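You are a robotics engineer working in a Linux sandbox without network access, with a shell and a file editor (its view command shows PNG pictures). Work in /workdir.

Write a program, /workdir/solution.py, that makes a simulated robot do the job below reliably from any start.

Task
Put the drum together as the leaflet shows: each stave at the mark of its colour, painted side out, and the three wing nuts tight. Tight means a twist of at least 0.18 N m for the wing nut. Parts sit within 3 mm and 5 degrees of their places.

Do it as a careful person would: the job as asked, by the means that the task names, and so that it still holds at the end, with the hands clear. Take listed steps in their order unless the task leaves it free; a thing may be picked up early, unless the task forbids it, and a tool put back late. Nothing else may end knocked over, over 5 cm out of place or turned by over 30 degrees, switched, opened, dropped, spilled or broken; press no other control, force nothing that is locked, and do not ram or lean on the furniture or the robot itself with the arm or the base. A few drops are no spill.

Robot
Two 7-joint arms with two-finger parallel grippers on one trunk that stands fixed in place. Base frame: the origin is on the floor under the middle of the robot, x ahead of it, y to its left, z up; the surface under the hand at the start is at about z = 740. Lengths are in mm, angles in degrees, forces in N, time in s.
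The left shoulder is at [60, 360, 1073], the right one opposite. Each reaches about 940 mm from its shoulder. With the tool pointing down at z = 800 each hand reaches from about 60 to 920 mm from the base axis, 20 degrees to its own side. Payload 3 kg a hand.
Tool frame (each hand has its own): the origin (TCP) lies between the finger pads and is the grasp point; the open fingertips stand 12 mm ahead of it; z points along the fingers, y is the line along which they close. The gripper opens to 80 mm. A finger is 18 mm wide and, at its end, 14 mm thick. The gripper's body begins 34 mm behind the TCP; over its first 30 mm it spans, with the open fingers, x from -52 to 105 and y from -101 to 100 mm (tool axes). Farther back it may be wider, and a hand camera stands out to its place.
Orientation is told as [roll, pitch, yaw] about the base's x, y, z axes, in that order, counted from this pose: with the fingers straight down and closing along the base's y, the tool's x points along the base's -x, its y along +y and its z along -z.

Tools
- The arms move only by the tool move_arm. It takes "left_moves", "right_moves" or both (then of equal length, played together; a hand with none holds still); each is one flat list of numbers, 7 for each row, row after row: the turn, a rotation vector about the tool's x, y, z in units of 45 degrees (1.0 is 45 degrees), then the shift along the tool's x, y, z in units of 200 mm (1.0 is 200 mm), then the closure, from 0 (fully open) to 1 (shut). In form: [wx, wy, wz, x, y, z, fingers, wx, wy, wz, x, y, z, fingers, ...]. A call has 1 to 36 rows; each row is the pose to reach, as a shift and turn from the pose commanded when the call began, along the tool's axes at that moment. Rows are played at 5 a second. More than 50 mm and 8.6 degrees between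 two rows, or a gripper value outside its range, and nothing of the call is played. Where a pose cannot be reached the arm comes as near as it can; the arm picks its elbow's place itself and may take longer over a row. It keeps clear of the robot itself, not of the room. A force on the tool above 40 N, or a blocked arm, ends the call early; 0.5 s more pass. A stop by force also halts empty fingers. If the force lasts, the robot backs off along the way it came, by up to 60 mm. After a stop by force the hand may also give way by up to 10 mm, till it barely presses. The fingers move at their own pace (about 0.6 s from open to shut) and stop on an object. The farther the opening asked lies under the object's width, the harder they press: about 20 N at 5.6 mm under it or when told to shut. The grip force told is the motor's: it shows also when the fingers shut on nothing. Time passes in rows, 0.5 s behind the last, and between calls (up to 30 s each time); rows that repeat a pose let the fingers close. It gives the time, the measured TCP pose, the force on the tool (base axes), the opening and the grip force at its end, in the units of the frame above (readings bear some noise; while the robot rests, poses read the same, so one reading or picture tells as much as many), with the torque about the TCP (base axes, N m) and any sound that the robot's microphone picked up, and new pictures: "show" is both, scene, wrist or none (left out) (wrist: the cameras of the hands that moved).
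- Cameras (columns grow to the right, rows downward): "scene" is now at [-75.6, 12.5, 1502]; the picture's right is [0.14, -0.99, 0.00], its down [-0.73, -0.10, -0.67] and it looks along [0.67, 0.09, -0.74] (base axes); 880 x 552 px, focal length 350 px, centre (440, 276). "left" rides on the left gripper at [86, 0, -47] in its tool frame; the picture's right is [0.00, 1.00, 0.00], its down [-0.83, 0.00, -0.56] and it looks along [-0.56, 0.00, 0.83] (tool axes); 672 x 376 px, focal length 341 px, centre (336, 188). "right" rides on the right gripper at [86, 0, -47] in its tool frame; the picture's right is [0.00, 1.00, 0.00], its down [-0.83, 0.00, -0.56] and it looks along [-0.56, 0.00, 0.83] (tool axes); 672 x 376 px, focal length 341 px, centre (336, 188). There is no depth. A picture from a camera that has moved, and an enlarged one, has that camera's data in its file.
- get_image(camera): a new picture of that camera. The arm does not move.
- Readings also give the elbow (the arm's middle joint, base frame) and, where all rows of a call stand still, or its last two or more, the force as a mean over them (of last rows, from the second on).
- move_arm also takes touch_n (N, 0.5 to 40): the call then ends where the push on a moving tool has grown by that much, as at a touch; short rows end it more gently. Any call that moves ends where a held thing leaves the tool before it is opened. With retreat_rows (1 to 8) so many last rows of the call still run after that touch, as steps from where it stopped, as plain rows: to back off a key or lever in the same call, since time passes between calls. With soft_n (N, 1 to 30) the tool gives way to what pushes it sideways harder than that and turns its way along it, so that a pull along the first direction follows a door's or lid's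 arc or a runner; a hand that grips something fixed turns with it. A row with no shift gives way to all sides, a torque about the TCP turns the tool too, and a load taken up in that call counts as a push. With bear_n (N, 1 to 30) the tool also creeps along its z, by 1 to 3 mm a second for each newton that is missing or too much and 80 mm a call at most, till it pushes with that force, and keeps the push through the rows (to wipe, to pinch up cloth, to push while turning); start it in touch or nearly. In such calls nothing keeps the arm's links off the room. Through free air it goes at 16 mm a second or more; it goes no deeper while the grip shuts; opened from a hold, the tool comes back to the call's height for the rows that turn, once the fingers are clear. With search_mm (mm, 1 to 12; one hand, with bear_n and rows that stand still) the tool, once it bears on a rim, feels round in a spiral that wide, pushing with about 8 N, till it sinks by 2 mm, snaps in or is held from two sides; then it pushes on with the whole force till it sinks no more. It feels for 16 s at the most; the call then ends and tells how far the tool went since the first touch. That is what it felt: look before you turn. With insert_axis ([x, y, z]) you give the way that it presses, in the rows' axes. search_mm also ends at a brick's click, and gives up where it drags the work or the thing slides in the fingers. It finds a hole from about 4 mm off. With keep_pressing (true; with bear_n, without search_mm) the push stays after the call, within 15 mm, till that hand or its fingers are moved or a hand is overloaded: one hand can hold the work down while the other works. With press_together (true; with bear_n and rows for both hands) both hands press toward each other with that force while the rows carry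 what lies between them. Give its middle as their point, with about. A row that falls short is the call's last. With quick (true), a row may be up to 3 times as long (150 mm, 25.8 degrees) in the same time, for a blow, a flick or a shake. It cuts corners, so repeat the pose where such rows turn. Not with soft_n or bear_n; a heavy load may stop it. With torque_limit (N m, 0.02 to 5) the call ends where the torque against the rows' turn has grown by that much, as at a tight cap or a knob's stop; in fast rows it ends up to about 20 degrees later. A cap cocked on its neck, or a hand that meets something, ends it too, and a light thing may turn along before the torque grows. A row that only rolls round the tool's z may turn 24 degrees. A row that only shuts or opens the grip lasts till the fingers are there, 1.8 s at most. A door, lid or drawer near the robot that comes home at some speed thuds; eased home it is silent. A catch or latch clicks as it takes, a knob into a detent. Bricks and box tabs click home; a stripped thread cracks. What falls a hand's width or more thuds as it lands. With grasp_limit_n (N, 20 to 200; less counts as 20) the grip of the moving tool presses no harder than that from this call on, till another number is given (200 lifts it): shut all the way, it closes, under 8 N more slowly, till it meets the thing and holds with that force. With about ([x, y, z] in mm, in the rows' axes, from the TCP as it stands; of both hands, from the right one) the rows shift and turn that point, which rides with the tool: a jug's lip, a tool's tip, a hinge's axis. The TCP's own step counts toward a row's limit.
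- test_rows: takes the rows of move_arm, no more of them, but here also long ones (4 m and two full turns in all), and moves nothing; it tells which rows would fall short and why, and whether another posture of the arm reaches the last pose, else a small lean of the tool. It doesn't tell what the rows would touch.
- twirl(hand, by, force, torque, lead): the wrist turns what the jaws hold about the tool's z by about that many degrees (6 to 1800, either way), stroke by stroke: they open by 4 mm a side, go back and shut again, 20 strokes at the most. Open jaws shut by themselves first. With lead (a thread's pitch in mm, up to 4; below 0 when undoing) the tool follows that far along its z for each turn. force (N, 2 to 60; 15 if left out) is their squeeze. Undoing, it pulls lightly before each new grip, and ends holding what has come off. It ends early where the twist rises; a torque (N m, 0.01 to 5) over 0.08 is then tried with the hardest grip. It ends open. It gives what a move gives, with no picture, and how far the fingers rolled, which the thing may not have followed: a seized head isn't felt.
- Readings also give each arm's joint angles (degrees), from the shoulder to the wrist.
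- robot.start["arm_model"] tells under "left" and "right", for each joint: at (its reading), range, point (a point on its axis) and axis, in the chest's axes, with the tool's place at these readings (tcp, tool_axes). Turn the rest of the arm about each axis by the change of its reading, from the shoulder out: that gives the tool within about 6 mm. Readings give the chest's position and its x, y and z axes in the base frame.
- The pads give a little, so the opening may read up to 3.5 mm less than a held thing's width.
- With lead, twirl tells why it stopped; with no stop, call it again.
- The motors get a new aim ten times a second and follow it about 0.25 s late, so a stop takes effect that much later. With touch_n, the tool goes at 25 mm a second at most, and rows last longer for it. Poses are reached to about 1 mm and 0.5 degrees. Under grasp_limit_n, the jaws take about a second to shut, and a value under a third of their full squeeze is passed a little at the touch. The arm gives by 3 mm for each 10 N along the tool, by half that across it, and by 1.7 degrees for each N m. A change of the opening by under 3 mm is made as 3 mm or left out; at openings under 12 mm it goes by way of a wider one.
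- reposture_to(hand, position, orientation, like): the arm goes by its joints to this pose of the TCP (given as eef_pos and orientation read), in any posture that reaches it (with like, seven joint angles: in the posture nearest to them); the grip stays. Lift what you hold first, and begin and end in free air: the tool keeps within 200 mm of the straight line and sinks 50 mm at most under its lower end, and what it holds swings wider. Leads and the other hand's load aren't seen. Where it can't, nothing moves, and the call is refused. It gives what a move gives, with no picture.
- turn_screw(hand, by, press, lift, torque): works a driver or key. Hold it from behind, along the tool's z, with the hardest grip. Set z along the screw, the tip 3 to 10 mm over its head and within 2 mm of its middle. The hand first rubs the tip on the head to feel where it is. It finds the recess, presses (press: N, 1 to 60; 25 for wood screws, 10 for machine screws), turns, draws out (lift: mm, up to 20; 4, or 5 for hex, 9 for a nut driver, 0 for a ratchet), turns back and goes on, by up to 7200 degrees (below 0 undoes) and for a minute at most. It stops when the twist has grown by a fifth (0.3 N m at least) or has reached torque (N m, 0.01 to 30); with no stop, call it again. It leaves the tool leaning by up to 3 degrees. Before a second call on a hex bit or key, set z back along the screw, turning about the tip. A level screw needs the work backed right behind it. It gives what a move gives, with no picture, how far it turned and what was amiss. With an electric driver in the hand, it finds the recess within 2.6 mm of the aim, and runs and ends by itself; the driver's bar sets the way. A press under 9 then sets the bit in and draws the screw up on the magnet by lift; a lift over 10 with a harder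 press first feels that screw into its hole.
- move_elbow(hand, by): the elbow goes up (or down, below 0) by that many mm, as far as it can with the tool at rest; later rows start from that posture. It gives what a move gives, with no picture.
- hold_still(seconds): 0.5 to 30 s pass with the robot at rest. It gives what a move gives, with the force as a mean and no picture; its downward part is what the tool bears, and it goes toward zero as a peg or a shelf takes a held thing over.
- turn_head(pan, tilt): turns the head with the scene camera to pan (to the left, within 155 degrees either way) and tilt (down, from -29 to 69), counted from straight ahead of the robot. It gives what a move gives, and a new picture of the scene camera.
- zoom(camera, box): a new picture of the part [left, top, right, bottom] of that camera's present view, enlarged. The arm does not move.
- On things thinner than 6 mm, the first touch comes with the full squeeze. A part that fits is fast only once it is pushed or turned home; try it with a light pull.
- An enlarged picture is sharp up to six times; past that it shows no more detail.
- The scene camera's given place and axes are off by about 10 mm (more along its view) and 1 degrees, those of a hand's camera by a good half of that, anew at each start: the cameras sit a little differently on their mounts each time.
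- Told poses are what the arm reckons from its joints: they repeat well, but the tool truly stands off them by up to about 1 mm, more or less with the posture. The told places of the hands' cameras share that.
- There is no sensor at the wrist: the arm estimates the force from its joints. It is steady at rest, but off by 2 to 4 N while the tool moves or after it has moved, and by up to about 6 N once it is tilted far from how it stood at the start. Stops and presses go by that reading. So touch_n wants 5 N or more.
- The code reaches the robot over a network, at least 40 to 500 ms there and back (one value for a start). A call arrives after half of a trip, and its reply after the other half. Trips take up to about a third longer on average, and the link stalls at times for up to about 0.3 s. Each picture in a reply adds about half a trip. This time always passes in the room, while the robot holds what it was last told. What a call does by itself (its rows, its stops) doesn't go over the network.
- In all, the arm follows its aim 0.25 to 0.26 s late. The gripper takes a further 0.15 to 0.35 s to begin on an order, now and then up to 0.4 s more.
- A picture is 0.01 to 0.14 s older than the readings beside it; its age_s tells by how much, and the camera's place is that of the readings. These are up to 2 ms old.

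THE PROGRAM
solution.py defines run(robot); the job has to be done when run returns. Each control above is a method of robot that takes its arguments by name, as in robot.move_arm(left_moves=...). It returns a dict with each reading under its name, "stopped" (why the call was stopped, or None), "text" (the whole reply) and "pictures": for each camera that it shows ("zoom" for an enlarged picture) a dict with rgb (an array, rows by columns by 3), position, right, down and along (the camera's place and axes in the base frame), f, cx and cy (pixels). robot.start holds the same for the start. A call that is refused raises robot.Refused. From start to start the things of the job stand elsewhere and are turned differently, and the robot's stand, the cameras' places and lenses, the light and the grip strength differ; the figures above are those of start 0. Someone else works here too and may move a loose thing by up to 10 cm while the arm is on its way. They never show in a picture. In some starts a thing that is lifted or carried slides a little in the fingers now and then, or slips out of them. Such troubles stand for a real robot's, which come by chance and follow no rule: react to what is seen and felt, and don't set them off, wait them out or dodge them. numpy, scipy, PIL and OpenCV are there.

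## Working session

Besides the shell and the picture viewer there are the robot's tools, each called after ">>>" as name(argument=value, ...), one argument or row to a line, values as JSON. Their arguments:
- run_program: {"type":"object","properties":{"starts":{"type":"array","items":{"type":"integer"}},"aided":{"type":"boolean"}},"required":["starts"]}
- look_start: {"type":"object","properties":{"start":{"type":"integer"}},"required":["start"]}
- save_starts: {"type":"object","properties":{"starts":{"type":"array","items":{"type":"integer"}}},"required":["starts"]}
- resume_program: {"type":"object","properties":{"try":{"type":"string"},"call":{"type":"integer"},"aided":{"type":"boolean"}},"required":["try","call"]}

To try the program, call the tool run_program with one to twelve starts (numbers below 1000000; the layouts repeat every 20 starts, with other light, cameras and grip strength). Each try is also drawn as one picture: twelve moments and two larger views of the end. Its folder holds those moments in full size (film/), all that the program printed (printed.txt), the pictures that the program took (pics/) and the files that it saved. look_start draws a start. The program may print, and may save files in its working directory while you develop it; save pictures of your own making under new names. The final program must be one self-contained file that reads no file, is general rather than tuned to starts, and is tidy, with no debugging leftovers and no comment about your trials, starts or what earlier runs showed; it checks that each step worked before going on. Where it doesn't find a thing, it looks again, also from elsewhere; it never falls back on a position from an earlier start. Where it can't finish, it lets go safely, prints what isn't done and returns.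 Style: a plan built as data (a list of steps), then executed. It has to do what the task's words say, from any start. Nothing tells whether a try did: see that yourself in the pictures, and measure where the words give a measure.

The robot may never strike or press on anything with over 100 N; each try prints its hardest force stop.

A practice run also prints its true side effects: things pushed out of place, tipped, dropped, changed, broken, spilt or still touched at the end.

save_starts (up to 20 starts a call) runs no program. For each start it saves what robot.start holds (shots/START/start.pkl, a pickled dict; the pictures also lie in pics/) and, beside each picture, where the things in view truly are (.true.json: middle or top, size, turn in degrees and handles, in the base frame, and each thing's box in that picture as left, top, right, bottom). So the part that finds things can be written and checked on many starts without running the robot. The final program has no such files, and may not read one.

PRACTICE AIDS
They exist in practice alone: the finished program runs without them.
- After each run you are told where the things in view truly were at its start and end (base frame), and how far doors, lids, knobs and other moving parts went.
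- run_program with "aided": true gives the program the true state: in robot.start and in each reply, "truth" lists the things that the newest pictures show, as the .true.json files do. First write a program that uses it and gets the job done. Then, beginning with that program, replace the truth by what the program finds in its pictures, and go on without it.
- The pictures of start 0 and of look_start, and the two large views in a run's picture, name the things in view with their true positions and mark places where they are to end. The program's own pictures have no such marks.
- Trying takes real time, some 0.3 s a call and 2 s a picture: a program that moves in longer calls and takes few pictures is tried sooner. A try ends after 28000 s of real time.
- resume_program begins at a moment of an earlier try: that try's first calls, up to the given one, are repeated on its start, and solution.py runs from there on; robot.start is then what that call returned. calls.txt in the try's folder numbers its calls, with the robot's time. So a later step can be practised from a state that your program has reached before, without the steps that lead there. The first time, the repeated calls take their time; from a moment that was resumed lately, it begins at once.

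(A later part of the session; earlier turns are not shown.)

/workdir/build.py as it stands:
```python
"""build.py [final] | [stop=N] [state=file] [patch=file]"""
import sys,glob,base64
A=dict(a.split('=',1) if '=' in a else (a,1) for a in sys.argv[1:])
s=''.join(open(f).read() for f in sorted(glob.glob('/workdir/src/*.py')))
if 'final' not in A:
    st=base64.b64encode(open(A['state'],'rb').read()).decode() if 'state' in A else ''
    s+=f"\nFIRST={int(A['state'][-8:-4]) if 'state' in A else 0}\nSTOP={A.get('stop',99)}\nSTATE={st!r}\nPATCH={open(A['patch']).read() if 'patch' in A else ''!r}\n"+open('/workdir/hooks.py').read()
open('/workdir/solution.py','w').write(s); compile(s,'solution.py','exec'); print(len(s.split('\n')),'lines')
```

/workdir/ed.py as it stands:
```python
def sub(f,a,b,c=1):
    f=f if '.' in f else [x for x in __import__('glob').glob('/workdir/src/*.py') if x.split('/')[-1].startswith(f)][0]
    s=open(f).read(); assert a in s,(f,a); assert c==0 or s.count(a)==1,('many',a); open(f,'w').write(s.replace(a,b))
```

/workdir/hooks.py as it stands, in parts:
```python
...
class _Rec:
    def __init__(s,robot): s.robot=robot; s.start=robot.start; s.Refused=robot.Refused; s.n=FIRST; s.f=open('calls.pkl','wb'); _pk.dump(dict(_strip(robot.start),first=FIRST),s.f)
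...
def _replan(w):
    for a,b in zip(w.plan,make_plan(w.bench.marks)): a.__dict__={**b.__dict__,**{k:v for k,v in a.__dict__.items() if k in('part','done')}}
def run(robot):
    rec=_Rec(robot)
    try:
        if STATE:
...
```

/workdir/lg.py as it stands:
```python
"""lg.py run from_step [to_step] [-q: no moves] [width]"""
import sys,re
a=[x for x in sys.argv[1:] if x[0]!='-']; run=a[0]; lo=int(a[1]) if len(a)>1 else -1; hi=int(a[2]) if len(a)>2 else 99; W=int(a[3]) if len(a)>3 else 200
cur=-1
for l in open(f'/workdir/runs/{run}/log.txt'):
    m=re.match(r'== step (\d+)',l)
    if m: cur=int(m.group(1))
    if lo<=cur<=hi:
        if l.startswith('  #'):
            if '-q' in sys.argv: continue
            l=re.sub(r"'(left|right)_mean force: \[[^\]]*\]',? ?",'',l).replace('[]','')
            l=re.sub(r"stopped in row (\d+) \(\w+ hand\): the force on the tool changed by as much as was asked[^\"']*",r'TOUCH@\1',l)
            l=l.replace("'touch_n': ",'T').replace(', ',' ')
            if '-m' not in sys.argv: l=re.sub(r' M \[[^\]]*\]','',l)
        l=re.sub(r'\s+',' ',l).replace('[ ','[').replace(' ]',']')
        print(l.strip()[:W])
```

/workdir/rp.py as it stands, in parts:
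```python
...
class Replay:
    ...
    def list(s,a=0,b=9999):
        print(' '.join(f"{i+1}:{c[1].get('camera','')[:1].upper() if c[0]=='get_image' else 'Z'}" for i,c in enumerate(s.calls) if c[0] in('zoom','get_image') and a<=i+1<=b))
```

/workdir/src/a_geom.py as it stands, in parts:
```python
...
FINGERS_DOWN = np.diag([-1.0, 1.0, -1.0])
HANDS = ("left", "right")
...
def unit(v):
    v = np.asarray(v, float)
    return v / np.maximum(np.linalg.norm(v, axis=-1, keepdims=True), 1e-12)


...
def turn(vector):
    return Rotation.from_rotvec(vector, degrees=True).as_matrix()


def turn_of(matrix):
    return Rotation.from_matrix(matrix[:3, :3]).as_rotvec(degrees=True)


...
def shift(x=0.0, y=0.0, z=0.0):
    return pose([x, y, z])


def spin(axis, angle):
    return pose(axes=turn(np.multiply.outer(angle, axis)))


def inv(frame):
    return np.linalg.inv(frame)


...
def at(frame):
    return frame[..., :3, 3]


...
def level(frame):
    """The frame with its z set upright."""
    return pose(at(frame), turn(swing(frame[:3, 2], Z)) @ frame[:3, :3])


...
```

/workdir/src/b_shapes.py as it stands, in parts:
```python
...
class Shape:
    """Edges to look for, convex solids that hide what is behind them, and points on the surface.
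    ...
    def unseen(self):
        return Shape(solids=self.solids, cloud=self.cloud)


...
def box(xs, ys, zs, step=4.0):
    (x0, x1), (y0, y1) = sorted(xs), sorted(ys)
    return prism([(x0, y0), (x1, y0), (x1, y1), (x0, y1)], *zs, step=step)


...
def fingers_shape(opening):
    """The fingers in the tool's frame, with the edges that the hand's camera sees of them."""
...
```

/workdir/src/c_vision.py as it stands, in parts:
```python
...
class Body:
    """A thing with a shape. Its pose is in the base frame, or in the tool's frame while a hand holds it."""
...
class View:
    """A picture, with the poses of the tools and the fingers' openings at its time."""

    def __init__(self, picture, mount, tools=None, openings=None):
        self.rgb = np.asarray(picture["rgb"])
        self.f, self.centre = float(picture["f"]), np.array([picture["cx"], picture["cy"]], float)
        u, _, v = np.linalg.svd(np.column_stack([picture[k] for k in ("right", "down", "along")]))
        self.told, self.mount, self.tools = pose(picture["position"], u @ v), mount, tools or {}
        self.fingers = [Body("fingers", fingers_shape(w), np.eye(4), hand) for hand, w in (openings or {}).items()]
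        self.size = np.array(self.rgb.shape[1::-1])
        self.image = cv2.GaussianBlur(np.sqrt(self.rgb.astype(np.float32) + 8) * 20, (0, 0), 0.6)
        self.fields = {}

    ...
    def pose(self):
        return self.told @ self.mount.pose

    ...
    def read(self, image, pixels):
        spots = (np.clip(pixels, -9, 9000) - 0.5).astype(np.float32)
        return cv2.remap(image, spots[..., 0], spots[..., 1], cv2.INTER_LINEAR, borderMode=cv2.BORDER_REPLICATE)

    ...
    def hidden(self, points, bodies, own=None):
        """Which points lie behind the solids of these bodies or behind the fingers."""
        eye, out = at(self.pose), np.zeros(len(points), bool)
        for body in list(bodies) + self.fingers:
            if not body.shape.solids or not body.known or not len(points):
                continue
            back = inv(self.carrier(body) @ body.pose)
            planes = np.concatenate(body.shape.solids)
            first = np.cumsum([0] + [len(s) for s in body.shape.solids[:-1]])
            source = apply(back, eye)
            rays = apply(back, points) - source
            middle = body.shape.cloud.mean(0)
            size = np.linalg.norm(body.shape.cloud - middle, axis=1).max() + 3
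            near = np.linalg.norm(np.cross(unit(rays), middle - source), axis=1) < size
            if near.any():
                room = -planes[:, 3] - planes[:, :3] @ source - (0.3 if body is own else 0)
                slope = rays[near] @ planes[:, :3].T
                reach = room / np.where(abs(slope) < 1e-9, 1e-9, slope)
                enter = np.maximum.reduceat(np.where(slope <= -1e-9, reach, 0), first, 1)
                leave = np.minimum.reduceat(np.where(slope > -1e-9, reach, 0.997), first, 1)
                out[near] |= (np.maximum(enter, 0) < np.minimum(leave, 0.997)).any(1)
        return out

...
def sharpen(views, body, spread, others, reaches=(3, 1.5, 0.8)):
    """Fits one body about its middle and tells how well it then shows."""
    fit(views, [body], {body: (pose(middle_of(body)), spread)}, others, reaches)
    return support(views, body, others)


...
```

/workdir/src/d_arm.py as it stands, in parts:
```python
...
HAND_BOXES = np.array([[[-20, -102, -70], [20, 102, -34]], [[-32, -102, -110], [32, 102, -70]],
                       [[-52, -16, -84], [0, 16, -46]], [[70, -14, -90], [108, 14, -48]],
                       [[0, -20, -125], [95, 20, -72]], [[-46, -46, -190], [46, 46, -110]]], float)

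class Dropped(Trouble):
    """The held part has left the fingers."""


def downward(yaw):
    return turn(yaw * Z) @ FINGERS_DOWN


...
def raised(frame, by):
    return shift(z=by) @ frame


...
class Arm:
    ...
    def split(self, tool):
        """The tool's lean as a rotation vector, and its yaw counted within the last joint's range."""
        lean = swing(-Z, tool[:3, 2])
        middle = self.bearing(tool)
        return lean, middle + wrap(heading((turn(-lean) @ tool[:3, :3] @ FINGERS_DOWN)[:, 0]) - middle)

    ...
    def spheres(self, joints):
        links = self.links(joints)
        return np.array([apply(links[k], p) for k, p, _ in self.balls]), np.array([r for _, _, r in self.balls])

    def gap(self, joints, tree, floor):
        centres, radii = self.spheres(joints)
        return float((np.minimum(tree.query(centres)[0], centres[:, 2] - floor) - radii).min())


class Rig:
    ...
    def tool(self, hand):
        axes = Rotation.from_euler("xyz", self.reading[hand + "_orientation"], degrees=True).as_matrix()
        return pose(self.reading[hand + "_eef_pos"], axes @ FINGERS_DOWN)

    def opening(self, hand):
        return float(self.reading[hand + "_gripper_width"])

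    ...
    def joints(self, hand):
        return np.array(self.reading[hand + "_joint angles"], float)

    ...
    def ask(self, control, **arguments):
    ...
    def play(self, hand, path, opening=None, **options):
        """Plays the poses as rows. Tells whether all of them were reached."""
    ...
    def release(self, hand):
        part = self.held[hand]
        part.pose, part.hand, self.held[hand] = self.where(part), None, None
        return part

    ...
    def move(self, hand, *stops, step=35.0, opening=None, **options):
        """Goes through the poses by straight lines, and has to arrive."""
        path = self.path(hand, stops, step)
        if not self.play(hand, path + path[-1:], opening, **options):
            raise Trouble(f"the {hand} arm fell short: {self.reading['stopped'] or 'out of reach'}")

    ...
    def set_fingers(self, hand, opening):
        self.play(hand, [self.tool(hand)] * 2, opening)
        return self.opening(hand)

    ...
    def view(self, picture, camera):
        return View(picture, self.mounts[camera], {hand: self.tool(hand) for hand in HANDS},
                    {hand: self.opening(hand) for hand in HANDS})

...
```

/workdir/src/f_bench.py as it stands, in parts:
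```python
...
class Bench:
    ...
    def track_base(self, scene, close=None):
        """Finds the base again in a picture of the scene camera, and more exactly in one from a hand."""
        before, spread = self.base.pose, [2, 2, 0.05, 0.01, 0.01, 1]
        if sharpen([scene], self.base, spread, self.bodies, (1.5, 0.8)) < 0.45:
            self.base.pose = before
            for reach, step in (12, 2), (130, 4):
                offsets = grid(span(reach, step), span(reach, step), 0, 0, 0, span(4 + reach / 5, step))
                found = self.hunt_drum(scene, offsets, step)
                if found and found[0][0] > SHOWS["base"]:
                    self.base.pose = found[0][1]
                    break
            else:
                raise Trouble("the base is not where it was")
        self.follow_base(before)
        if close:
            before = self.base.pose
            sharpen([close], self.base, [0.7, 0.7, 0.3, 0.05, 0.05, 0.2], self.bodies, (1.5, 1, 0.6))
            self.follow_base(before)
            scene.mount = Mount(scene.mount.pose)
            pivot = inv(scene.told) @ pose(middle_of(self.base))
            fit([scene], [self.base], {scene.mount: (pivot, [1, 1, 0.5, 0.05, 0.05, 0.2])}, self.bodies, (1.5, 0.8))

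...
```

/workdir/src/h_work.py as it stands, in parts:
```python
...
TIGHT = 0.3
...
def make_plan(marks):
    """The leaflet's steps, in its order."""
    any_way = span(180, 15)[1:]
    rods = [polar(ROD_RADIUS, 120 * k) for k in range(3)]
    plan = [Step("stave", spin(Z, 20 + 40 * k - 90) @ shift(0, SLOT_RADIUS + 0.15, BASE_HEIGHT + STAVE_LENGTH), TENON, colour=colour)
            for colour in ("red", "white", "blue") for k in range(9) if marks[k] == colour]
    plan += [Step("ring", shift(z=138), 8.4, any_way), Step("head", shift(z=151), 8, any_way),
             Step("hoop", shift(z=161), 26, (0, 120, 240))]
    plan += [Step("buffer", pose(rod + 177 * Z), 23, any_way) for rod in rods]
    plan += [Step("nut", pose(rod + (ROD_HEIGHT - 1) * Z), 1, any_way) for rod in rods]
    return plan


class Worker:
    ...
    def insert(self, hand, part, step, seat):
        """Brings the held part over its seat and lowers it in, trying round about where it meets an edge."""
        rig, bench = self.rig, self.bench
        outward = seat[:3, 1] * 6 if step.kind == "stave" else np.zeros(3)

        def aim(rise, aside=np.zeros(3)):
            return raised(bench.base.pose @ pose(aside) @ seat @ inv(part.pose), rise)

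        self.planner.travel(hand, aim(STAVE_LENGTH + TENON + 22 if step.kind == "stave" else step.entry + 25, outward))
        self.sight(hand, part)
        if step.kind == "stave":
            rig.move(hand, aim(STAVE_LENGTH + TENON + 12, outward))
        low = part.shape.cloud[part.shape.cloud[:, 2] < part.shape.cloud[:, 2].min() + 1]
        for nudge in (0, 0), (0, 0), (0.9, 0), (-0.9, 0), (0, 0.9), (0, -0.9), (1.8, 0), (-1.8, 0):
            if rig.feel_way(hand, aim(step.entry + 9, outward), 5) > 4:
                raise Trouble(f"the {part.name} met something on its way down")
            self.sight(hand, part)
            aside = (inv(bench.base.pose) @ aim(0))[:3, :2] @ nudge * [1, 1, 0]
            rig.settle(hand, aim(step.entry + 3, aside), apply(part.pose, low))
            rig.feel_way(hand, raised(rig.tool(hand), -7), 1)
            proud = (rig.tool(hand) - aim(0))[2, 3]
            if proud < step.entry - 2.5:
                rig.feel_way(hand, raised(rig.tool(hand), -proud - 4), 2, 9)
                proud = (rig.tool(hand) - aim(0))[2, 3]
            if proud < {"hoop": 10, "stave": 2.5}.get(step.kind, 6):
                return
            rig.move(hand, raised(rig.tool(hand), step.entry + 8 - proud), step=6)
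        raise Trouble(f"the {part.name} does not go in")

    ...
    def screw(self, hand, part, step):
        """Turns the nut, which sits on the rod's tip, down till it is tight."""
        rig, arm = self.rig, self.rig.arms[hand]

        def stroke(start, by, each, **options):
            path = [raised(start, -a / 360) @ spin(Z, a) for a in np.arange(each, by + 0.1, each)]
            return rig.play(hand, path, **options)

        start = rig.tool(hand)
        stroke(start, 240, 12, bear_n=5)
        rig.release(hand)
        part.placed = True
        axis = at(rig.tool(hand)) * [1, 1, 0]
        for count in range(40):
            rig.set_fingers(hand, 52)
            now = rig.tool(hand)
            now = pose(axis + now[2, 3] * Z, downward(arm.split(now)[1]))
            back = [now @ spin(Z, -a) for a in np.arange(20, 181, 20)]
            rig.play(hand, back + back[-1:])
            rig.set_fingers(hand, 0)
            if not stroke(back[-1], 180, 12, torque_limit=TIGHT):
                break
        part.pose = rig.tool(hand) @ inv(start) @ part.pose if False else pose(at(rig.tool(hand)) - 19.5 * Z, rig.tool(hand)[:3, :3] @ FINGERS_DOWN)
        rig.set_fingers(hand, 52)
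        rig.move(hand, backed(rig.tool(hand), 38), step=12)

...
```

View /workdir/runs/024_start1/film.png

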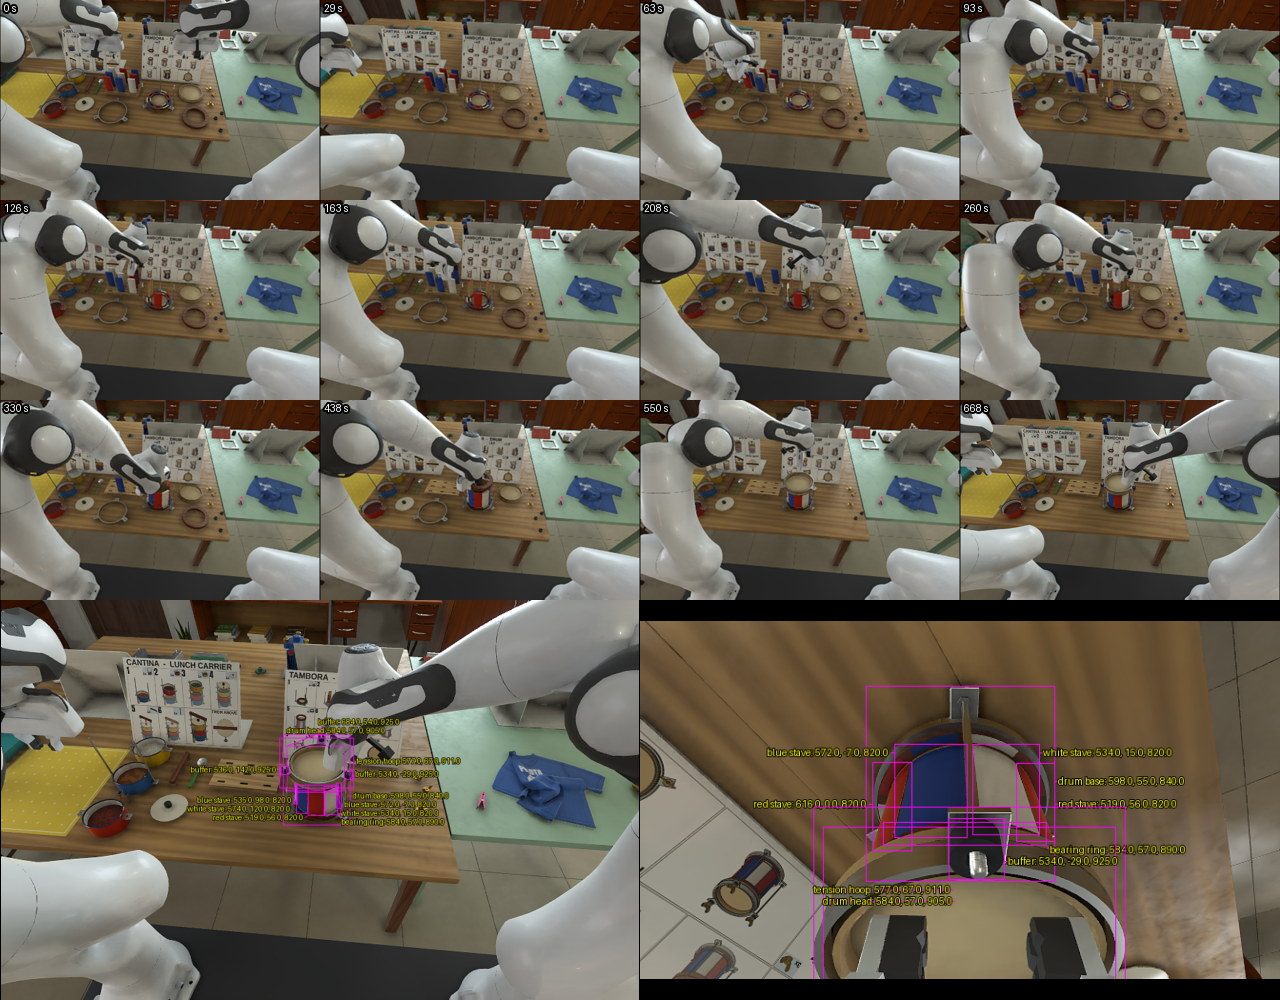

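```bash
cd /workdir; tail -2 runs/024_start1/calls.txt; python - <<'EOF'
from ed import sub
sub('h_','shift(z=138), 8.4','shift(z=140), 6.4')
sub('h_','shift(z=151), 8','shift(z=154), 7')
sub('h_','shift(z=161), 26','shift(z=163), 24')
sub('h_','177 * Z), 23','179 * Z), 21')
sub('h_','''{"hoop": 10, "stave": 2.5}.get(step.kind, 6)''','''{"hoop": 10}.get(step.kind, 2.8)''')
sub('hooks.py',"if k in('part','done')}}\n","if k in('part','done')}}\n    for a in w.plan:\n        if a.done and a.kind!='nut': a.part.pose[2,3]=w.bench.floor+a.seat[2,3]\n")
# arm as occluder
sub('c_','''    def __init__(self, picture, mount, tools=None, openings=None):''','''    def __init__(self, picture, mount, tools=None, fingers=(), arms=()):''')
sub('c_','''        self.fingers = [Body("fingers", fingers_shape(w), np.eye(4), hand) for hand, w in (openings or {}).items()]
''','''        self.fingers, self.arms = list(fingers), list(arms)
''')
sub('c_','''"""A picture, with the poses of the tools and the fingers' openings at its time."""''','''"""A picture, with the poses of the tools, and the fingers and arms as they stood at its time."""''')
sub('c_','for body in list(bodies) + self.fingers:','for body in list(bodies) + self.fingers + self.arms:')
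sub('c_','or behind the fingers.','or behind the robot.')
sub('d_','''        return View(picture, self.mounts[camera], {hand: self.tool(hand) for hand in HANDS},
                    {hand: self.opening(hand) for hand in HANDS})''','''        fingers = [Body("fingers", fingers_shape(self.opening(hand)), np.eye(4), hand) for hand in HANDS]
        others = [hand for hand in HANDS if hand != camera]
        arms = [Body("hand", HAND, np.eye(4), hand) for hand in others]
        arms += [Body("arm", self.arms[hand].outline(self.joints(hand)), np.eye(4)) for hand in others]
        return View(picture, self.mounts[camera], {hand: self.tool(hand) for hand in HANDS}, fingers, arms)''')
sub('d_','''

class Dropped''','''HAND = sum((box(*corners.T).unseen() for corners in HAND_BOXES), Shape())


class Dropped''')
sub('d_','''    def gap(self, joints''','''    def outline(self, joints):
        """The arm as a shape that hides things."""
        centres, radii = self.spheres(joints)
        ways = unit([w for w in itertools.product((-1, 0, 1), repeat=3) if any(w)])
        return Shape(solids=[np.column_stack([ways, -ways @ c - r]) for c, r in zip(centres, radii)],
                     cloud=centres[:, None] + 1.2 * radii[:, None, None] * ways)

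    def gap(self, joints''')
sub('f_','''            sharpen([close], self.base, [0.7, 0.7, 0.3, 0.05, 0.05, 0.2], self.bodies, (1.5, 1, 0.6))''','''            sharpen([close], self.base, [0.7, 0.7, 0.3, 0.05, 0.05, 0.2], self.bodies, (1.5, 1, 0.6))''')
sub('f_','''        before, spread = self.base.pose, [2, 2, 0.05, 0.01, 0.01, 1]
        if sharpen''','''        before, spread = self.base.pose, [2, 2, 0.05, 0.01, 0.01, 1]
        self.base.pose = level(raised(before, self.floor - before[2, 3]))
        if sharpen''')
sub('h_','rig.tool(hand) @ inv(start) @ part.pose if False else ','')
EOF
python build.py state=runs/024_start1/state_15_0430.bin stop=16
```

```text
429 667.5 s move_arm
430 667.6 s get_image
1611 lines
```

>>> resume_program(
  try="runs/024_start1",
  call=430,
)

```text
start 1: the program ran to its end; ended at 710 s after 26 calls; force stops 0; side effects: tambora nut1 is still touched; picture: runs/025_start1/film.png
truly, at the start (base frame, mm): drum base middle [598.0, 55.0, 840.0], turned -90.0 degrees; red stave middle [635.0, 384.0, 814.0], turned -92.0 degrees; white stave middle [678.0, 305.0, 814.0], turned -92.0 degrees; blue stave middle [721.0, 225.0, 814.0], turned -92.0 degrees; red stave middle [675.0, 227.0, 814.0], turned -92.0 degrees; white stave middle [727.0, 381.0, 814.0], turned -92.0 degrees; blue stave middle [632.0, 306.0, 814.0], turned -92.0 degrees; red stave middle [724.0, 303.0, 814.0], turned -92.0 degrees; white stave middle [629.0, 228.0, 814.0], turned -92.0 degrees; blue stave middle [681.0, 383.0, 814.0], turned -92.0 degrees; bearing ring middle [477.0, -169.0, 750.0], turned 93.0 degrees; drum head middle [675.0, -150.0, 751.0], turned -90.0 degrees; tension hoop middle [483.0, 324.0, 748.0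], turned -90.0 degrees; buffer middle [482.0, -291.0, 746.0], turned -161.0 degrees; buffer middle [401.0, -306.0, 746.0], turned -173.0 degrees; buffer middle [523.0, -333.0, 746.0], turned 19.0 degrees
truly, at the end (base frame, mm): drum base middle [598.0, 55.0, 840.0], turned -91.0 degrees; red stave middle [617.0, 111.0, 820.0], turned 150.0 degrees; white stave middle [534.0, 15.0, 820.0], turned -52.0 degrees; blue stave middle [535.0, 98.0, 820.0], turned -131.0 degrees; red stave middle [616.0, -1.0, 820.0], turned 29.0 degrees; white stave middle [644.0, 33.0, 820.0], turned 69.0 degrees; blue stave middle [572.0, -8.0, 820.0], turned -11.0 degrees; red stave middle [520.0, 56.0, 820.0], turned -91.0 degrees; white stave middle [574.0, 119.0, 820.0], turned -171.0 degrees; blue stave middle [645.0, 76.0, 820.0], turned 109.0 degrees; bearing ring middle [584.0, 57.0, 890.0], turned 42.0 degrees; drum head middle [584.0, 57.0, 905.0], turned -98.0 degrees; tension hoop middle [577.0, 67.0, 911.0], turned 29.0 degrees; buffer middle [534.0, -30.0, 925.0], turned -147.0 degrees; buffer middle [684.0, 53.0, 925.0], turned -134.0 degrees; buffer middle [537.0, 142.0, 925.0], turned 144.0 degrees
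used: {refusal}") from None
<run_path>.Trouble: move_arm was refused: row 1 steps farther than a row can; nothing moved
```

```bash
cd /workdir; python lg.py 025_start1 15 15 260 -m | head -60
```

```text
== step 15 nut call 430 t 667.6
choose nut [672.52 -302.87 739.92] (0.88, 'right', 'grasp', array([0. , 0. , 19.5, 0. , -0. , 0.])) (0.6s)
# 431 r 15 t 672.3 [672.0 -304.5 798.0] [0.4 -0.9 31.8] F [0.9 -1.0 0.1] M [0.17 0.01 0.01] w 53.6 0.1
spot nut True 0.8 at [672.17 -301.11 739.72] moved [-0.35 1.76 -0.2] [-1. 0.08 -0.13] (0.1s)
# 433 r 2 t 673.5 [672.3 -300.6 785.8] [0.2 -0.2 31.8] F [-0.2 -0.3 0.7] M [0.09 -0.16 0.04] w 53.6 0.0
# 434 r 7 {T7.0} t 675.5 [672.0 -300.8 758.6] [0.0 0.2 31.8] F [0.1 0.1 0.2] M [0.02 0.03 -0.09] w 53.6 0.0
# 435 r 2 t 677.2 [671.9 -301.0 758.4] [0.0 0.2 31.8] F [1.4 -0.2 -0.5] M [0.13 0.07 0.04] w 39.0 42.5
# 436 r 5 t 678.7 [671.7 -301.5 782.6] [0.0 0.3 31.8] F [-0.6 -0.1 -0.6] M [0.08 -0.04 0.03] w 39.0 42.9
# 437 r 27 t 685.0 [685.1 38.3 982.9] [0.1 0.2 -173.4] F [1.0 0.5 0.1] M [-0.02 0.0 -0.03] w 39.0 43.4
# 438 r 3 t 686.1 [685.4 55.5 982.2] [0.0 0.1 -165.3] F [0.8 0.2 -0.6] M [-0.03 0.12 0.11] w 39.0 42.8
track_base [584.15 55.16 739.93 -0.03 0.03 -0.43] sup [0.67, 0.66] scene off [-1.19 0.6 0.35 0.02 0.03 0.31] (0.3s)
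track_held 0.67 [0.78, 0.52] moved [0.6 0.12 -0.41 0.23 0.48 -0.22] (0.3s)
# 441 r 4 {T7.0} t 688.4 [682.8 54.2 967.3] [0.5 0.0 -165.8] F [0.1 0.8 -0.1] M [0.1 -0.08 0.07] w 39.0 42.9
track_base [584.12 54.98 739.87 -0.02 0.02 -0.38] sup [0.64, 0.67] scene off [-1.27 0.42 0.34 0.02 0.01 0.34] (0.3s)
track_held 0.69 [0.81, 0.54] moved [0.09 0.14 -0.06 0.01 0.06 -0.08] (0.4s)
# 444 r 3 t 690.6 [682.1 54.8 960.9] [0.4 -0.3 -165.4] F [0.2 -0.2 -0.2] M [-0.03 -0.09 0.07] w 39.0 43.6
# 445 r 4 t 692.0 [682.9 54.8 961.5] [0.4 -0.3 -165.4] F [1.4 0.8 0.4] M [0.0 0.06 -0.02] w 39.0 43.3
# 446 r 3 t 693.2 [682.9 54.4 960.9] [0.4 -0.3 -165.9] F [1.2 0.9 0.4] M [-0.05 0.09 -0.02] w 39.0 42.6
# 447 r 4 t 694.5 [681.8 54.3 961.8] [0.5 0.2 -165.9] F [-0.8 -0.2 1.4] M [-0.06 -0.11 -0.07] w 39.0 43.0
# 448 r 7 {T7.0} t 696.5 [682.8 54.5 955.2] [0.4 0.1 -165.9] F [3.3 0.4 1.1] M [0.23 -0.04 0.1] w 39.0 43.1
# 449 r 2 {T9} t 697.5 [682.8 54.5 955.2] [0.4 0.2 -165.9] F [3.9 -0.2 5.2] M [0.21 0.02 0.13] w 39.0 43.2
# 450 r 13 {'bear_n': 5} t 700.6 [683.1 54.7 954.7] [0.0 -0.1 38.2] F [1.3 -1.3 5.8] M [0.39 -0.03 -0.07] w 39.0 43.0
# 451 r 7 {'bear_n': 5} t 702.6 [683.1 54.4 954.4] [0.1 -0.3 -45.9] F [3.6 2.4 3.3] M [-0.04 -0.07 -0.03] w 39.0 43.0
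# 452 r 2 t 704.4 [683.1 54.4 954.4] [0.0 -0.2 -45.9] F [0.0 0.4 0.4] M [0.05 -0.19 -0.02] w 52.0 0.1
# 453 r 7 t 706.4 [682.1 54.3 952.4] [-0.3 0.3 94.5] F [0.3 0.2 -0.1] M [0.14 0.19 -0.09] w 52.0 0.0
# 454 r 3 t 707.5 [682.1 54.0 951.7] [0.1 0.3 134.2] F [0.2 0.8 0.1] M [0.13 0.13 0.0] w 52.0 0.0
# 455 r 2 t 709.4 [682.6 54.5 951.9] [0.0 0.3 134.1] F [4.2 1.9 0.1] M [0.28 0.18 0.06] w 39.2 42.9
# 456 move_arm REFUSED row 1 steps farther than a row can; nothing moved
!! TROUBLE move_arm was refused: row 1 steps farther than a row can; nothing moved
Traceback (most recent call last):
File "solution.py", line 1606, in run
w=_undump(_b64.b64decode(STATE),rec); w.rig.reading=robot.start; _replan(w); exec(PATCH,globals(),{'w':w}); w.carry_out()
~~~~~~~~~~~^^
File "solution.py", line 1516, in carry_out
self.do(step)
~~~~~~~^^^^^^
File "solution.py", line 1578, in g
r=f(s,*a,**k)
File "solution.py", line 1506, in do
self.screw(hand, part, step)
~~~~~~~~~~^^^^^^^^^^^^^^^^^^
File "solution.py", line 1485, in screw
if not stroke(back[-1], 180, 12, torque_limit=TIGHT):
~~~~~~^^^^^^^^^^^^^^^^^^^^^^^^^^^^^^^^^^^^^^^
File "solution.py", line 1471, in stroke
return rig.play(hand, path, **options)
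~~~~~~~~^^^^^^^^^^^^^^^^^^^^^^^
File "solution.py", line 743, in play
reply = self.ask("move_arm", **{hand + "_moves": rows}, **options)
File "solution.py", line 727, in ask
raise Trouble(f"{control} was refused: {refusal}") from None
<run_path>.Trouble: move_arm was refused: row 1 steps farther than a row can; nothing moved

cpu 3.492331896
```

```bash
cd /workdir; cat > t4.py <<'EOF'
from rp import *
R=Replay('023_start4')
def tool(r,h): return pose(r[h+'_eef_pos'],Rotation.from_euler('xyz',r[h+'_orientation'],degrees=True).as_matrix()@FINGERS_DOWN)
cmd={h:tool(R.start,h) for h in HANDS}; last=dict(cmd); E1=[];E2=[]
for i,(nm,k,r) in enumerate(R.calls):
    if nm!='move_arm': continue
    h='left' if 'left_moves' in k else 'right'; row=np.array(k[h+'_moves'][-7:]); D=pose(row[3:6]*200,turn(row[:3]*45))
    a=cmd[h]@D; b=last[h]@D; m=tool(r,h)
    e1=np.r_[at(m)-at(a),turn_of(m@inv(a))]; e2=np.r_[at(m)-at(b),turn_of(m@inv(b))]
    if 25<i<75: print(i+1,h[0],len(k[h+'_moves'])//7,'T' if 'touch_n' in k else ' ','S' if r['stopped'] else ' ',e1,e2)
    if not r['stopped']: E1.append(e1);E2.append(e2)
    cmd[h]=m if r['stopped'] else a; last[h]=m
print(np.std(E1,0),np.std(E2,0))
EOF
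python t4.py
```

```text
27 l 15     [-0.34  0.54  0.59  0.14 -0.06 -0.05] [-0.42  0.97  0.72  0.34  0.22 -0.1 ]
29 l 2     [-0.49  0.75 -0.19  0.04 -0.07 -0.13] [-0.17  0.18 -0.78 -0.1  -0.01 -0.08]
30 l 7 T   [-0.51  0.25 -0.13 -0.06 -0.08 -0.21] [-0.06 -0.51  0.05 -0.1  -0.01 -0.08]
31 l 2     [-0.41  0.05  0.07 -0.06 -0.08  0.29] [ 0.1 -0.2  0.2 -0.   0.   0.5]
32 l 5     [ 0.25  0.28  0.07 -0.06 -0.08  0.29] [0.7 0.2 0.  0.  0.  0. ]
33 l 22     [ 0.1  -0.4  -0.31  0.04 -0.01  0.03] [-1.51 -0.07 -0.48  0.1   0.07 -0.26]
36 l 2     [ 0.03  0.6  -0.27 -0.19 -0.01 -0.1 ] [-0.07  0.99  0.04 -0.23  0.   -0.13]
37 l 25 T   [-0.13  0.18  0.57 -0.07  0.04 -0.19] [-0.17 -0.01  0.84  0.12  0.05 -0.09]
40 l 3     [ 0.03  0.01 -0.19 -0.18 -0.22  0.06] [ 0.17 -0.15 -0.76 -0.12 -0.26  0.25]
41 l 4     [-0.01 -0.23  0.45  0.08  0.09  0.26] [-0.03 -0.25  0.64  0.27  0.31  0.2 ]
42 l 3     [-0.25  0.22  0.19 -0.04 -0.18 -0.08] [-0.23  0.45 -0.26 -0.12 -0.26 -0.35]
43 l 4     [-0.18 -0.23  0.53 -0.22  0.13  0.18] [ 0.07 -0.45  0.34 -0.18  0.31  0.26]
44 l 7 T S [ 0.6  -0.45  3.53 -0.13  0.09  0.18] [ 0.8  -0.2   3.    0.09 -0.04 -0.  ]
45 l 3     [-0.3   1.   -0.36 -0.09  0.04 -0.1 ] [-0.3   1.   -0.36 -0.09  0.04 -0.1 ]
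46 l 2 T   [-0.51  0.48 -0.22  0.32 -0.04  0.14] [-0.22 -0.53  0.14  0.41 -0.08  0.24]
49 l 3     [-0.24  0.66 -0.19  0.02  0.11 -0.01] [ 0.27  0.13  0.03 -0.3   0.15 -0.15]
50 l 3     [-0.87  0.6  -0.26  0.31 -0.12 -0.18] [-0.63 -0.07 -0.07  0.29 -0.24 -0.17]
51 l 4     [-0.7   0.73 -0.32  0.01  0.03 -0.33] [ 0.17  0.13 -0.07 -0.3   0.15 -0.15]
52 l 4     [-0.74  0.66 -0.09  0.12 -0.12 -0.1 ] [-0.03 -0.07  0.23  0.11 -0.15  0.23]
53 l 7 T   [-0.62  0.78  0.01  0.07  0.01 -0.08] [ 0.1   0.1   0.1  -0.05  0.13  0.02]
54 l 7 T   [-0.02  0.19  3.94  0.07  0.01 -0.08] [ 0.6  -0.6   3.93  0.   -0.   -0.  ]
55 l 2     [-0.12  0.19  4.04  0.07  0.01 -0.08] [-0.1  0.   0.1  0.   0.  -0. ]
56 l 5     [-0.9   0.8   0.18  0.07  0.01 -0.08] [-0.78  0.64 -3.86  0.   -0.    0.  ]
58 l 14     [-0.15 -0.1   0.81  0.04 -0.18 -0.17] [ 0.43 -0.56  0.4  -0.03 -0.2  -0.09]
60 l 2     [-0.02 -0.03  0.91  0.04 -0.18 -0.19] [ 0.07  0.06  0.09  0.   -0.   -0.02]
61 l 7 T   [-0.36  0.16  0.13  0.04 -0.18 -0.2 ] [-0.44  0.17 -0.78  0.   -0.   -0.02]
62 l 2     [-0.36  0.06  0.23  0.04 -0.18 -0.2 ] [ 0.  -0.1  0.1  0.   0.   0. ]
63 l 5     [-0.64 -0.06  1.33  0.04 -0.18 -0.2 ] [-0.2 -0.1  1.1  0.  -0.   0. ]
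64 l 20     [-1.72 -0.22 -0.29  0.15  0.01 -0.48] [ 0.52 -0.68 -0.86  0.11  0.19 -0.27]
67 l 2     [-1.24 -0.27  0.31 -0.01 -0.1  -0.32] [ 0.47 -0.06  0.6  -0.16 -0.11  0.16]
68 l 25 T   [-0.57  0.46 -0.29 -0.07 -0.2  -0.18] [ 0.47  0.74 -0.6  -0.06 -0.1   0.14]
71 l 3     [-0.96  0.57 -0.42  0.22 -0.33 -0.15] [-0.43  0.12 -0.12  0.29 -0.13  0.03]
72 l 4     [-0.89  0.28 -0.24 -0.1  -0.   -0.09] [ 0.07 -0.28  0.18 -0.33  0.33  0.06]
73 l 3     [-0.81  0.8  -0.47  0.18 -0.03 -0.05] [ 0.07  0.52 -0.22  0.29 -0.03  0.03]
74 l 4     [-0.54  0.71  0.51 -0.02 -0.1  -0.01] [ 0.27 -0.08  0.98 -0.2  -0.07  0.04]
75 l 7 T   [-0.63  0.31  0.01 -0.02 -0.1  -0.01] [-0.1 -0.4 -0.5  0.   0.   0. ]
[0.69 0.56 0.81 0.21 0.27 0.23] [0.49 0.43 0.84 0.16 0.21 0.17]
```

```bash
cd /workdir; python - <<'EOF'
from ed import sub
s=open('src/h_work.py').read()
a=s.index("        def stroke(start"); b=s.index("        part.pose = pose(at(rig.tool(hand)) - 19.5")
s=s[:a]+'''        def stroke(by, each, **options):
            start = rig.tool(hand)
            path = [start @ shift(z=max(a, 0) / 360) @ spin(Z, a) for a in np.linspace(0, by, int(abs(by) / each) + 1)[1:]]
            return rig.play(hand, path, **options)

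        stroke(240, 12, bear_n=5)
        rig.release(hand)
        part.placed = True
        place = at(rig.tool(hand))
        for count in range(40):
            rig.set_fingers(hand, 52)
            stroke(-180, 20)
            rig.move(hand, pose(place - 0.5 * count * Z, downward(arm.split(rig.tool(hand))[1])))
            rig.set_fingers(hand, 0)
            if not stroke(180, 12, torque_limit=TIGHT):
                break
        rig.ask("hold_still", seconds=0.5)
'''+s[b:]
open('src/h_work.py','w').write(s)
EOF
python build.py state=runs/024_start1/state_15_0430.bin stop=16
```

```text
1610 lines
```

>>> resume_program(
  try="runs/024_start1",
  call=430,
)

```text
start 1: the program ran to its end; ended at 916 s after 150 calls; force stops 0; side effects: none; picture: runs/026_start1/film.png
truly, at the start (base frame, mm): drum base middle [598.0, 55.0, 840.0], turned -90.0 degrees; red stave middle [635.0, 384.0, 814.0], turned -92.0 degrees; white stave middle [678.0, 305.0, 814.0], turned -92.0 degrees; blue stave middle [721.0, 225.0, 814.0], turned -92.0 degrees; red stave middle [675.0, 227.0, 814.0], turned -92.0 degrees; white stave middle [727.0, 381.0, 814.0], turned -92.0 degrees; blue stave middle [632.0, 306.0, 814.0], turned -92.0 degrees; red stave middle [724.0, 303.0, 814.0], turned -92.0 degrees; white stave middle [629.0, 228.0, 814.0], turned -92.0 degrees; blue stave middle [681.0, 383.0, 814.0], turned -92.0 degrees; bearing ring middle [477.0, -169.0, 750.0], turned 93.0 degrees; drum head middle [675.0, -150.0, 751.0], turned -90.0 degrees; tension hoop middle [483.0, 324.0, 748.0], turned -90.0 degrees; buffer middle [482.0, -291.0, 746.0], turned -161.0 degrees; buffer middle [401.0, -306.0, 746.0], turned -173.0 degrees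; buffer middle [523.0, -333.0, 746.0], turned 19.0 degrees
truly, at the end (base frame, mm): drum base middle [600.0, 54.0, 840.0], turned -91.0 degrees; red stave middle [618.0, 110.0, 820.0], turned 148.0 degrees; white stave middle [535.0, 15.0, 820.0], turned -52.0 degrees; blue stave middle [538.0, 98.0, 820.0], turned -132.0 degrees; blue stave middle [572.0, -9.0, 820.0], turned -12.0 degrees; red stave middle [521.0, 56.0, 820.0], turned -91.0 degrees; white stave middle [576.0, 120.0, 820.0], turned -172.0 degrees; bearing ring middle [582.0, 56.0, 901.0], turned 42.0 degrees; drum head middle [585.0, 57.0, 917.0], turned -98.0 degrees; tension hoop middle [579.0, 67.0, 924.0], turned 29.0 degrees; buffer middle [537.0, -30.0, 944.0], turned -149.0 degrees; buffer middle [685.0, 52.0, 920.0], turned -140.0 degrees; buffer middle [542.0, 141.0, 946.0], turned 143.0 degrees; wing nut middle [588.0, -272.0, 748.0], turned -93.0 degrees; wing nut middle [685.0, 52.0, 939.0], turned -37.0 degrees; wing nut middle [731.0, -281.0, 748.0], turned 113.0 degrees
```

```bash
cd /workdir; python lg.py 026_start1 15 15 220 -m | grep -E 'torque|bear|spot' | cut -c1-220
```

```text
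spot nut True 0.8 at [672.09 -301.27 739.64] moved [-0.43 1.6 -0.28] [-0.87 0.21 0.06] (0.1s)
# 450 r 13 {'bear_n': 5} t 700.4 [683.7 54.4 956.0] [0.1 -0.2 38.6] F [5.8 2.6 2.2] M [0.08 -0.11 0.04] w 39.0 42.3
# 451 r 7 {'bear_n': 5} t 702.4 [683.6 53.7 955.5] [0.0 0.3 -45.7] F [4.3 -1.0 4.8] M [0.24 0.11 0.02] w 39.0 43.2
# 457 r 13 {'torque_limit': 0.3} t 715.3 [683.2 54.1 954.4] [0.1 0.0 -21.5] F [1.0 -3.2 0.8] M [0.18 -0.01 -0.02] w 39.0 42.8
# 458 r 2 {'torque_limit': 0.3} t 716.2 [683.3 54.1 954.3] [0.0 0.0 -45.4] F [0.8 -3.2 0.0] M [0.06 -0.03 0.01] w 39.0 43.1
# 464 r 13 {'torque_limit': 0.3} t 726.6 [683.1 54.0 954.7] [0.0 0.1 -21.5] F [-0.3 0.2 0.3] M [0.19 -0.2 0.01] w 39.0 43.2
# 465 r 2 {'torque_limit': 0.3} t 727.5 [683.2 53.9 954.7] [0.0 -0.1 -45.7] F [0.4 0.8 -0.3] M [0.14 0.08 -0.04] w 39.0 42.3
# 471 r 13 {'torque_limit': 0.3} t 737.8 [682.5 54.2 953.4] [0.0 0.0 -21.8] F [-1.9 2.5 0.7] M [0.02 0.04 -0.05] w 39.0 43.3
# 472 r 2 {'torque_limit': 0.3} t 738.7 [682.7 54.6 953.3] [0.0 0.0 -45.6] F [-0.4 2.0 0.4] M [-0.03 0.14 -0.09] w 39.0 43.4
# 478 r 13 {'torque_limit': 0.3} t 749.1 [682.7 54.8 953.6] [-0.1 0.3 -21.5] F [-1.1 -2.4 0.1] M [0.38 -0.06 0.01] w 39.0 43.3
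# 479 r 2 {'torque_limit': 0.3} t 750.0 [682.8 54.8 953.5] [-0.1 0.1 -45.7] F [-1.9 -0.6 0.7] M [0.32 -0.08 -0.09] w 39.0 42.8
# 485 r 13 {'torque_limit': 0.3} t 759.9 [682.6 53.8 953.2] [0.0 0.0 -21.7] F [-3.1 1.0 -1.0] M [0.24 -0.15 -0.05] w 39.0 43.1
# 486 r 2 {'torque_limit': 0.3} t 760.8 [682.8 54.1 953.1] [-0.1 0.0 -45.7] F [-1.9 2.4 0.4] M [0.11 0.1 -0.21] w 39.0 42.7
# 492 r 13 {'torque_limit': 0.3} t 771.0 [682.6 54.0 952.3] [-0.1 0.0 -21.5] F [-2.3 1.4 -0.4] M [0.07 0.05 -0.11] w 39.0 42.9
# 493 r 2 {'torque_limit': 0.3} t 771.9 [683.1 54.2 952.3] [-0.1 0.1 -45.8] F [-2.7 1.0 0.8] M [0.33 0.09 -0.06] w 39.0 43.2
# 499 r 13 {'torque_limit': 0.3} t 782.1 [684.2 52.6 951.9] [0.0 0.0 -21.6] F [4.1 -0.8 0.2] M [-0.26 0.2 0.07] w 39.0 43.0
# 500 r 2 {'torque_limit': 0.3} t 783.0 [684.0 52.5 951.9] [0.0 0.1 -45.7] F [4.3 -1.6 0.1] M [0.08 0.25 -0.13] w 39.0 43.5
# 506 r 13 {'torque_limit': 0.3} t 793.3 [684.5 52.7 951.5] [-0.1 0.1 -21.9] F [-0.3 -2.7 0.9] M [0.12 0.0 0.0] w 39.0 43.2
# 507 r 2 {'torque_limit': 0.3} t 794.3 [684.5 52.6 951.4] [-0.1 0.0 -46.0] F [-0.5 -2.9 -0.1] M [-0.11 -0.07 -0.11] w 39.0 43.2
# 513 r 13 {'torque_limit': 0.3} t 805.4 [685.0 52.6 952.0] [-0.1 0.2 -21.8] F [4.0 -2.8 1.3] M [0.1 0.22 -0.03] w 39.2 42.8
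# 514 r 2 {'torque_limit': 0.3} t 806.4 [684.8 52.3 951.9] [-0.1 0.2 -45.8] F [3.7 -2.9 0.7] M [0.15 0.1 0.1] w 39.2 42.4
# 520 r 13 {'torque_limit': 0.3} t 816.5 [684.8 52.4 950.5] [0.1 0.0 -21.8] F [2.1 0.0 0.3] M [0.02 -0.1 0.0] w 39.0 43.2
# 521 r 2 {'torque_limit': 0.3} t 817.5 [684.6 52.1 950.4] [0.1 0.0 -45.8] F [3.1 -0.2 -1.3] M [0.15 0.22 -0.12] w 39.0 42.8
# 527 r 13 {'torque_limit': 0.3} t 827.8 [684.7 52.3 950.3] [0.0 -0.1 -21.8] F [4.7 -2.1 -0.3] M [0.17 0.12 -0.2] w 39.0 42.7
# 528 r 2 {'torque_limit': 0.3} t 828.8 [684.6 52.1 950.2] [0.0 -0.1 -45.6] F [2.5 -2.1 0.2] M [0.13 -0.11 -0.07] w 39.0 42.9
# 534 r 13 {'torque_limit': 0.3} t 839.9 [684.8 52.4 948.8] [0.0 0.0 -21.8] F [3.6 -0.1 -0.5] M [-0.14 0.18 -0.01] w 39.0 43.5
# 535 r 2 {'torque_limit': 0.3} t 840.8 [684.7 52.1 948.6] [-0.1 0.0 -45.9] F [1.5 -3.7 1.1] M [0.02 -0.05 0.08] w 39.0 42.7
# 541 r 13 {'torque_limit': 0.3} t 853.3 [684.8 52.3 949.1] [0.0 0.0 -21.8] F [5.1 -0.4 0.8] M [0.23 0.12 0.0] w 39.0 42.3
# 542 r 2 {'torque_limit': 0.3} t 854.3 [684.5 52.0 949.0] [0.0 0.0 -45.8] F [3.2 -0.6 0.3] M [0.05 -0.02 -0.06] w 39.0 43.3
# 548 r 13 {'torque_limit': 0.3} t 864.5 [685.5 51.9 948.7] [0.1 -0.1 -21.6] F [3.9 -4.3 0.1] M [0.41 0.03 -0.03] w 39.0 43.1
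# 549 r 2 {'torque_limit': 0.3} t 865.7 [685.4 51.7 948.5] [0.1 -0.2 -46.0] F [2.3 -3.3 0.2] M [0.37 -0.35 0.01] w 39.0 42.9
# 555 r 13 {'torque_limit': 0.3} t 876.2 [684.7 52.8 949.3] [0.1 -0.2 -21.6] F [4.4 -1.8 0.6] M [0.06 0.03 -0.04] w 39.0 42.9
# 556 r 2 {'torque_limit': 0.3} t 877.2 [685.2 52.2 948.3] [0.0 0.1 -45.8] F [2.5 -3.0 -0.2] M [-0.04 0.1 -0.18] w 39.0 42.5
# 562 r 13 {'torque_limit': 0.3} t 887.5 [684.4 52.2 948.2] [0.0 -0.2 -21.7] F [4.1 -1.4 0.5] M [-0.06 -0.15 -0.07] w 39.0 42.7
# 563 r 2 {'torque_limit': 0.3} t 888.5 [684.4 51.7 947.9] [0.1 -0.2 -45.5] F [4.3 -1.9 1.0] M [0.09 0.0 -0.1] w 39.0 42.4
# 569 r 13 {'torque_limit': 0.3} t 899.5 [684.9 51.9 947.0] [-0.2 -0.2 -21.6] F [3.9 -1.4 0.5] M [-0.08 -0.02 -0.02] w 39.0 42.8
# 570 r 2 {'torque_limit': 0.3} t 900.4 [684.9 51.6 946.8] [-0.2 -0.1 -45.4] F [4.2 -2.3 0.9] M [0.18 0.17 -0.02] w 39.0 42.9
# 576 r 13 {'torque_limit': 0.3} t 911.6 [685.6 53.9 946.8] [0.0 0.1 54.7] F [2.8 -0.4 1.5] M [0.08 0.23 -0.14] w 39.0 43.3 ['stopped in row 8 (right hand): the torque grew by the amount asked; the commanded pose is now 
spot nut True 0.72 at [684.62 52.63 927.03] moved [-0.98 -1.27 -0.27] [0.17 0.04 -1.67] (0.1s)
```

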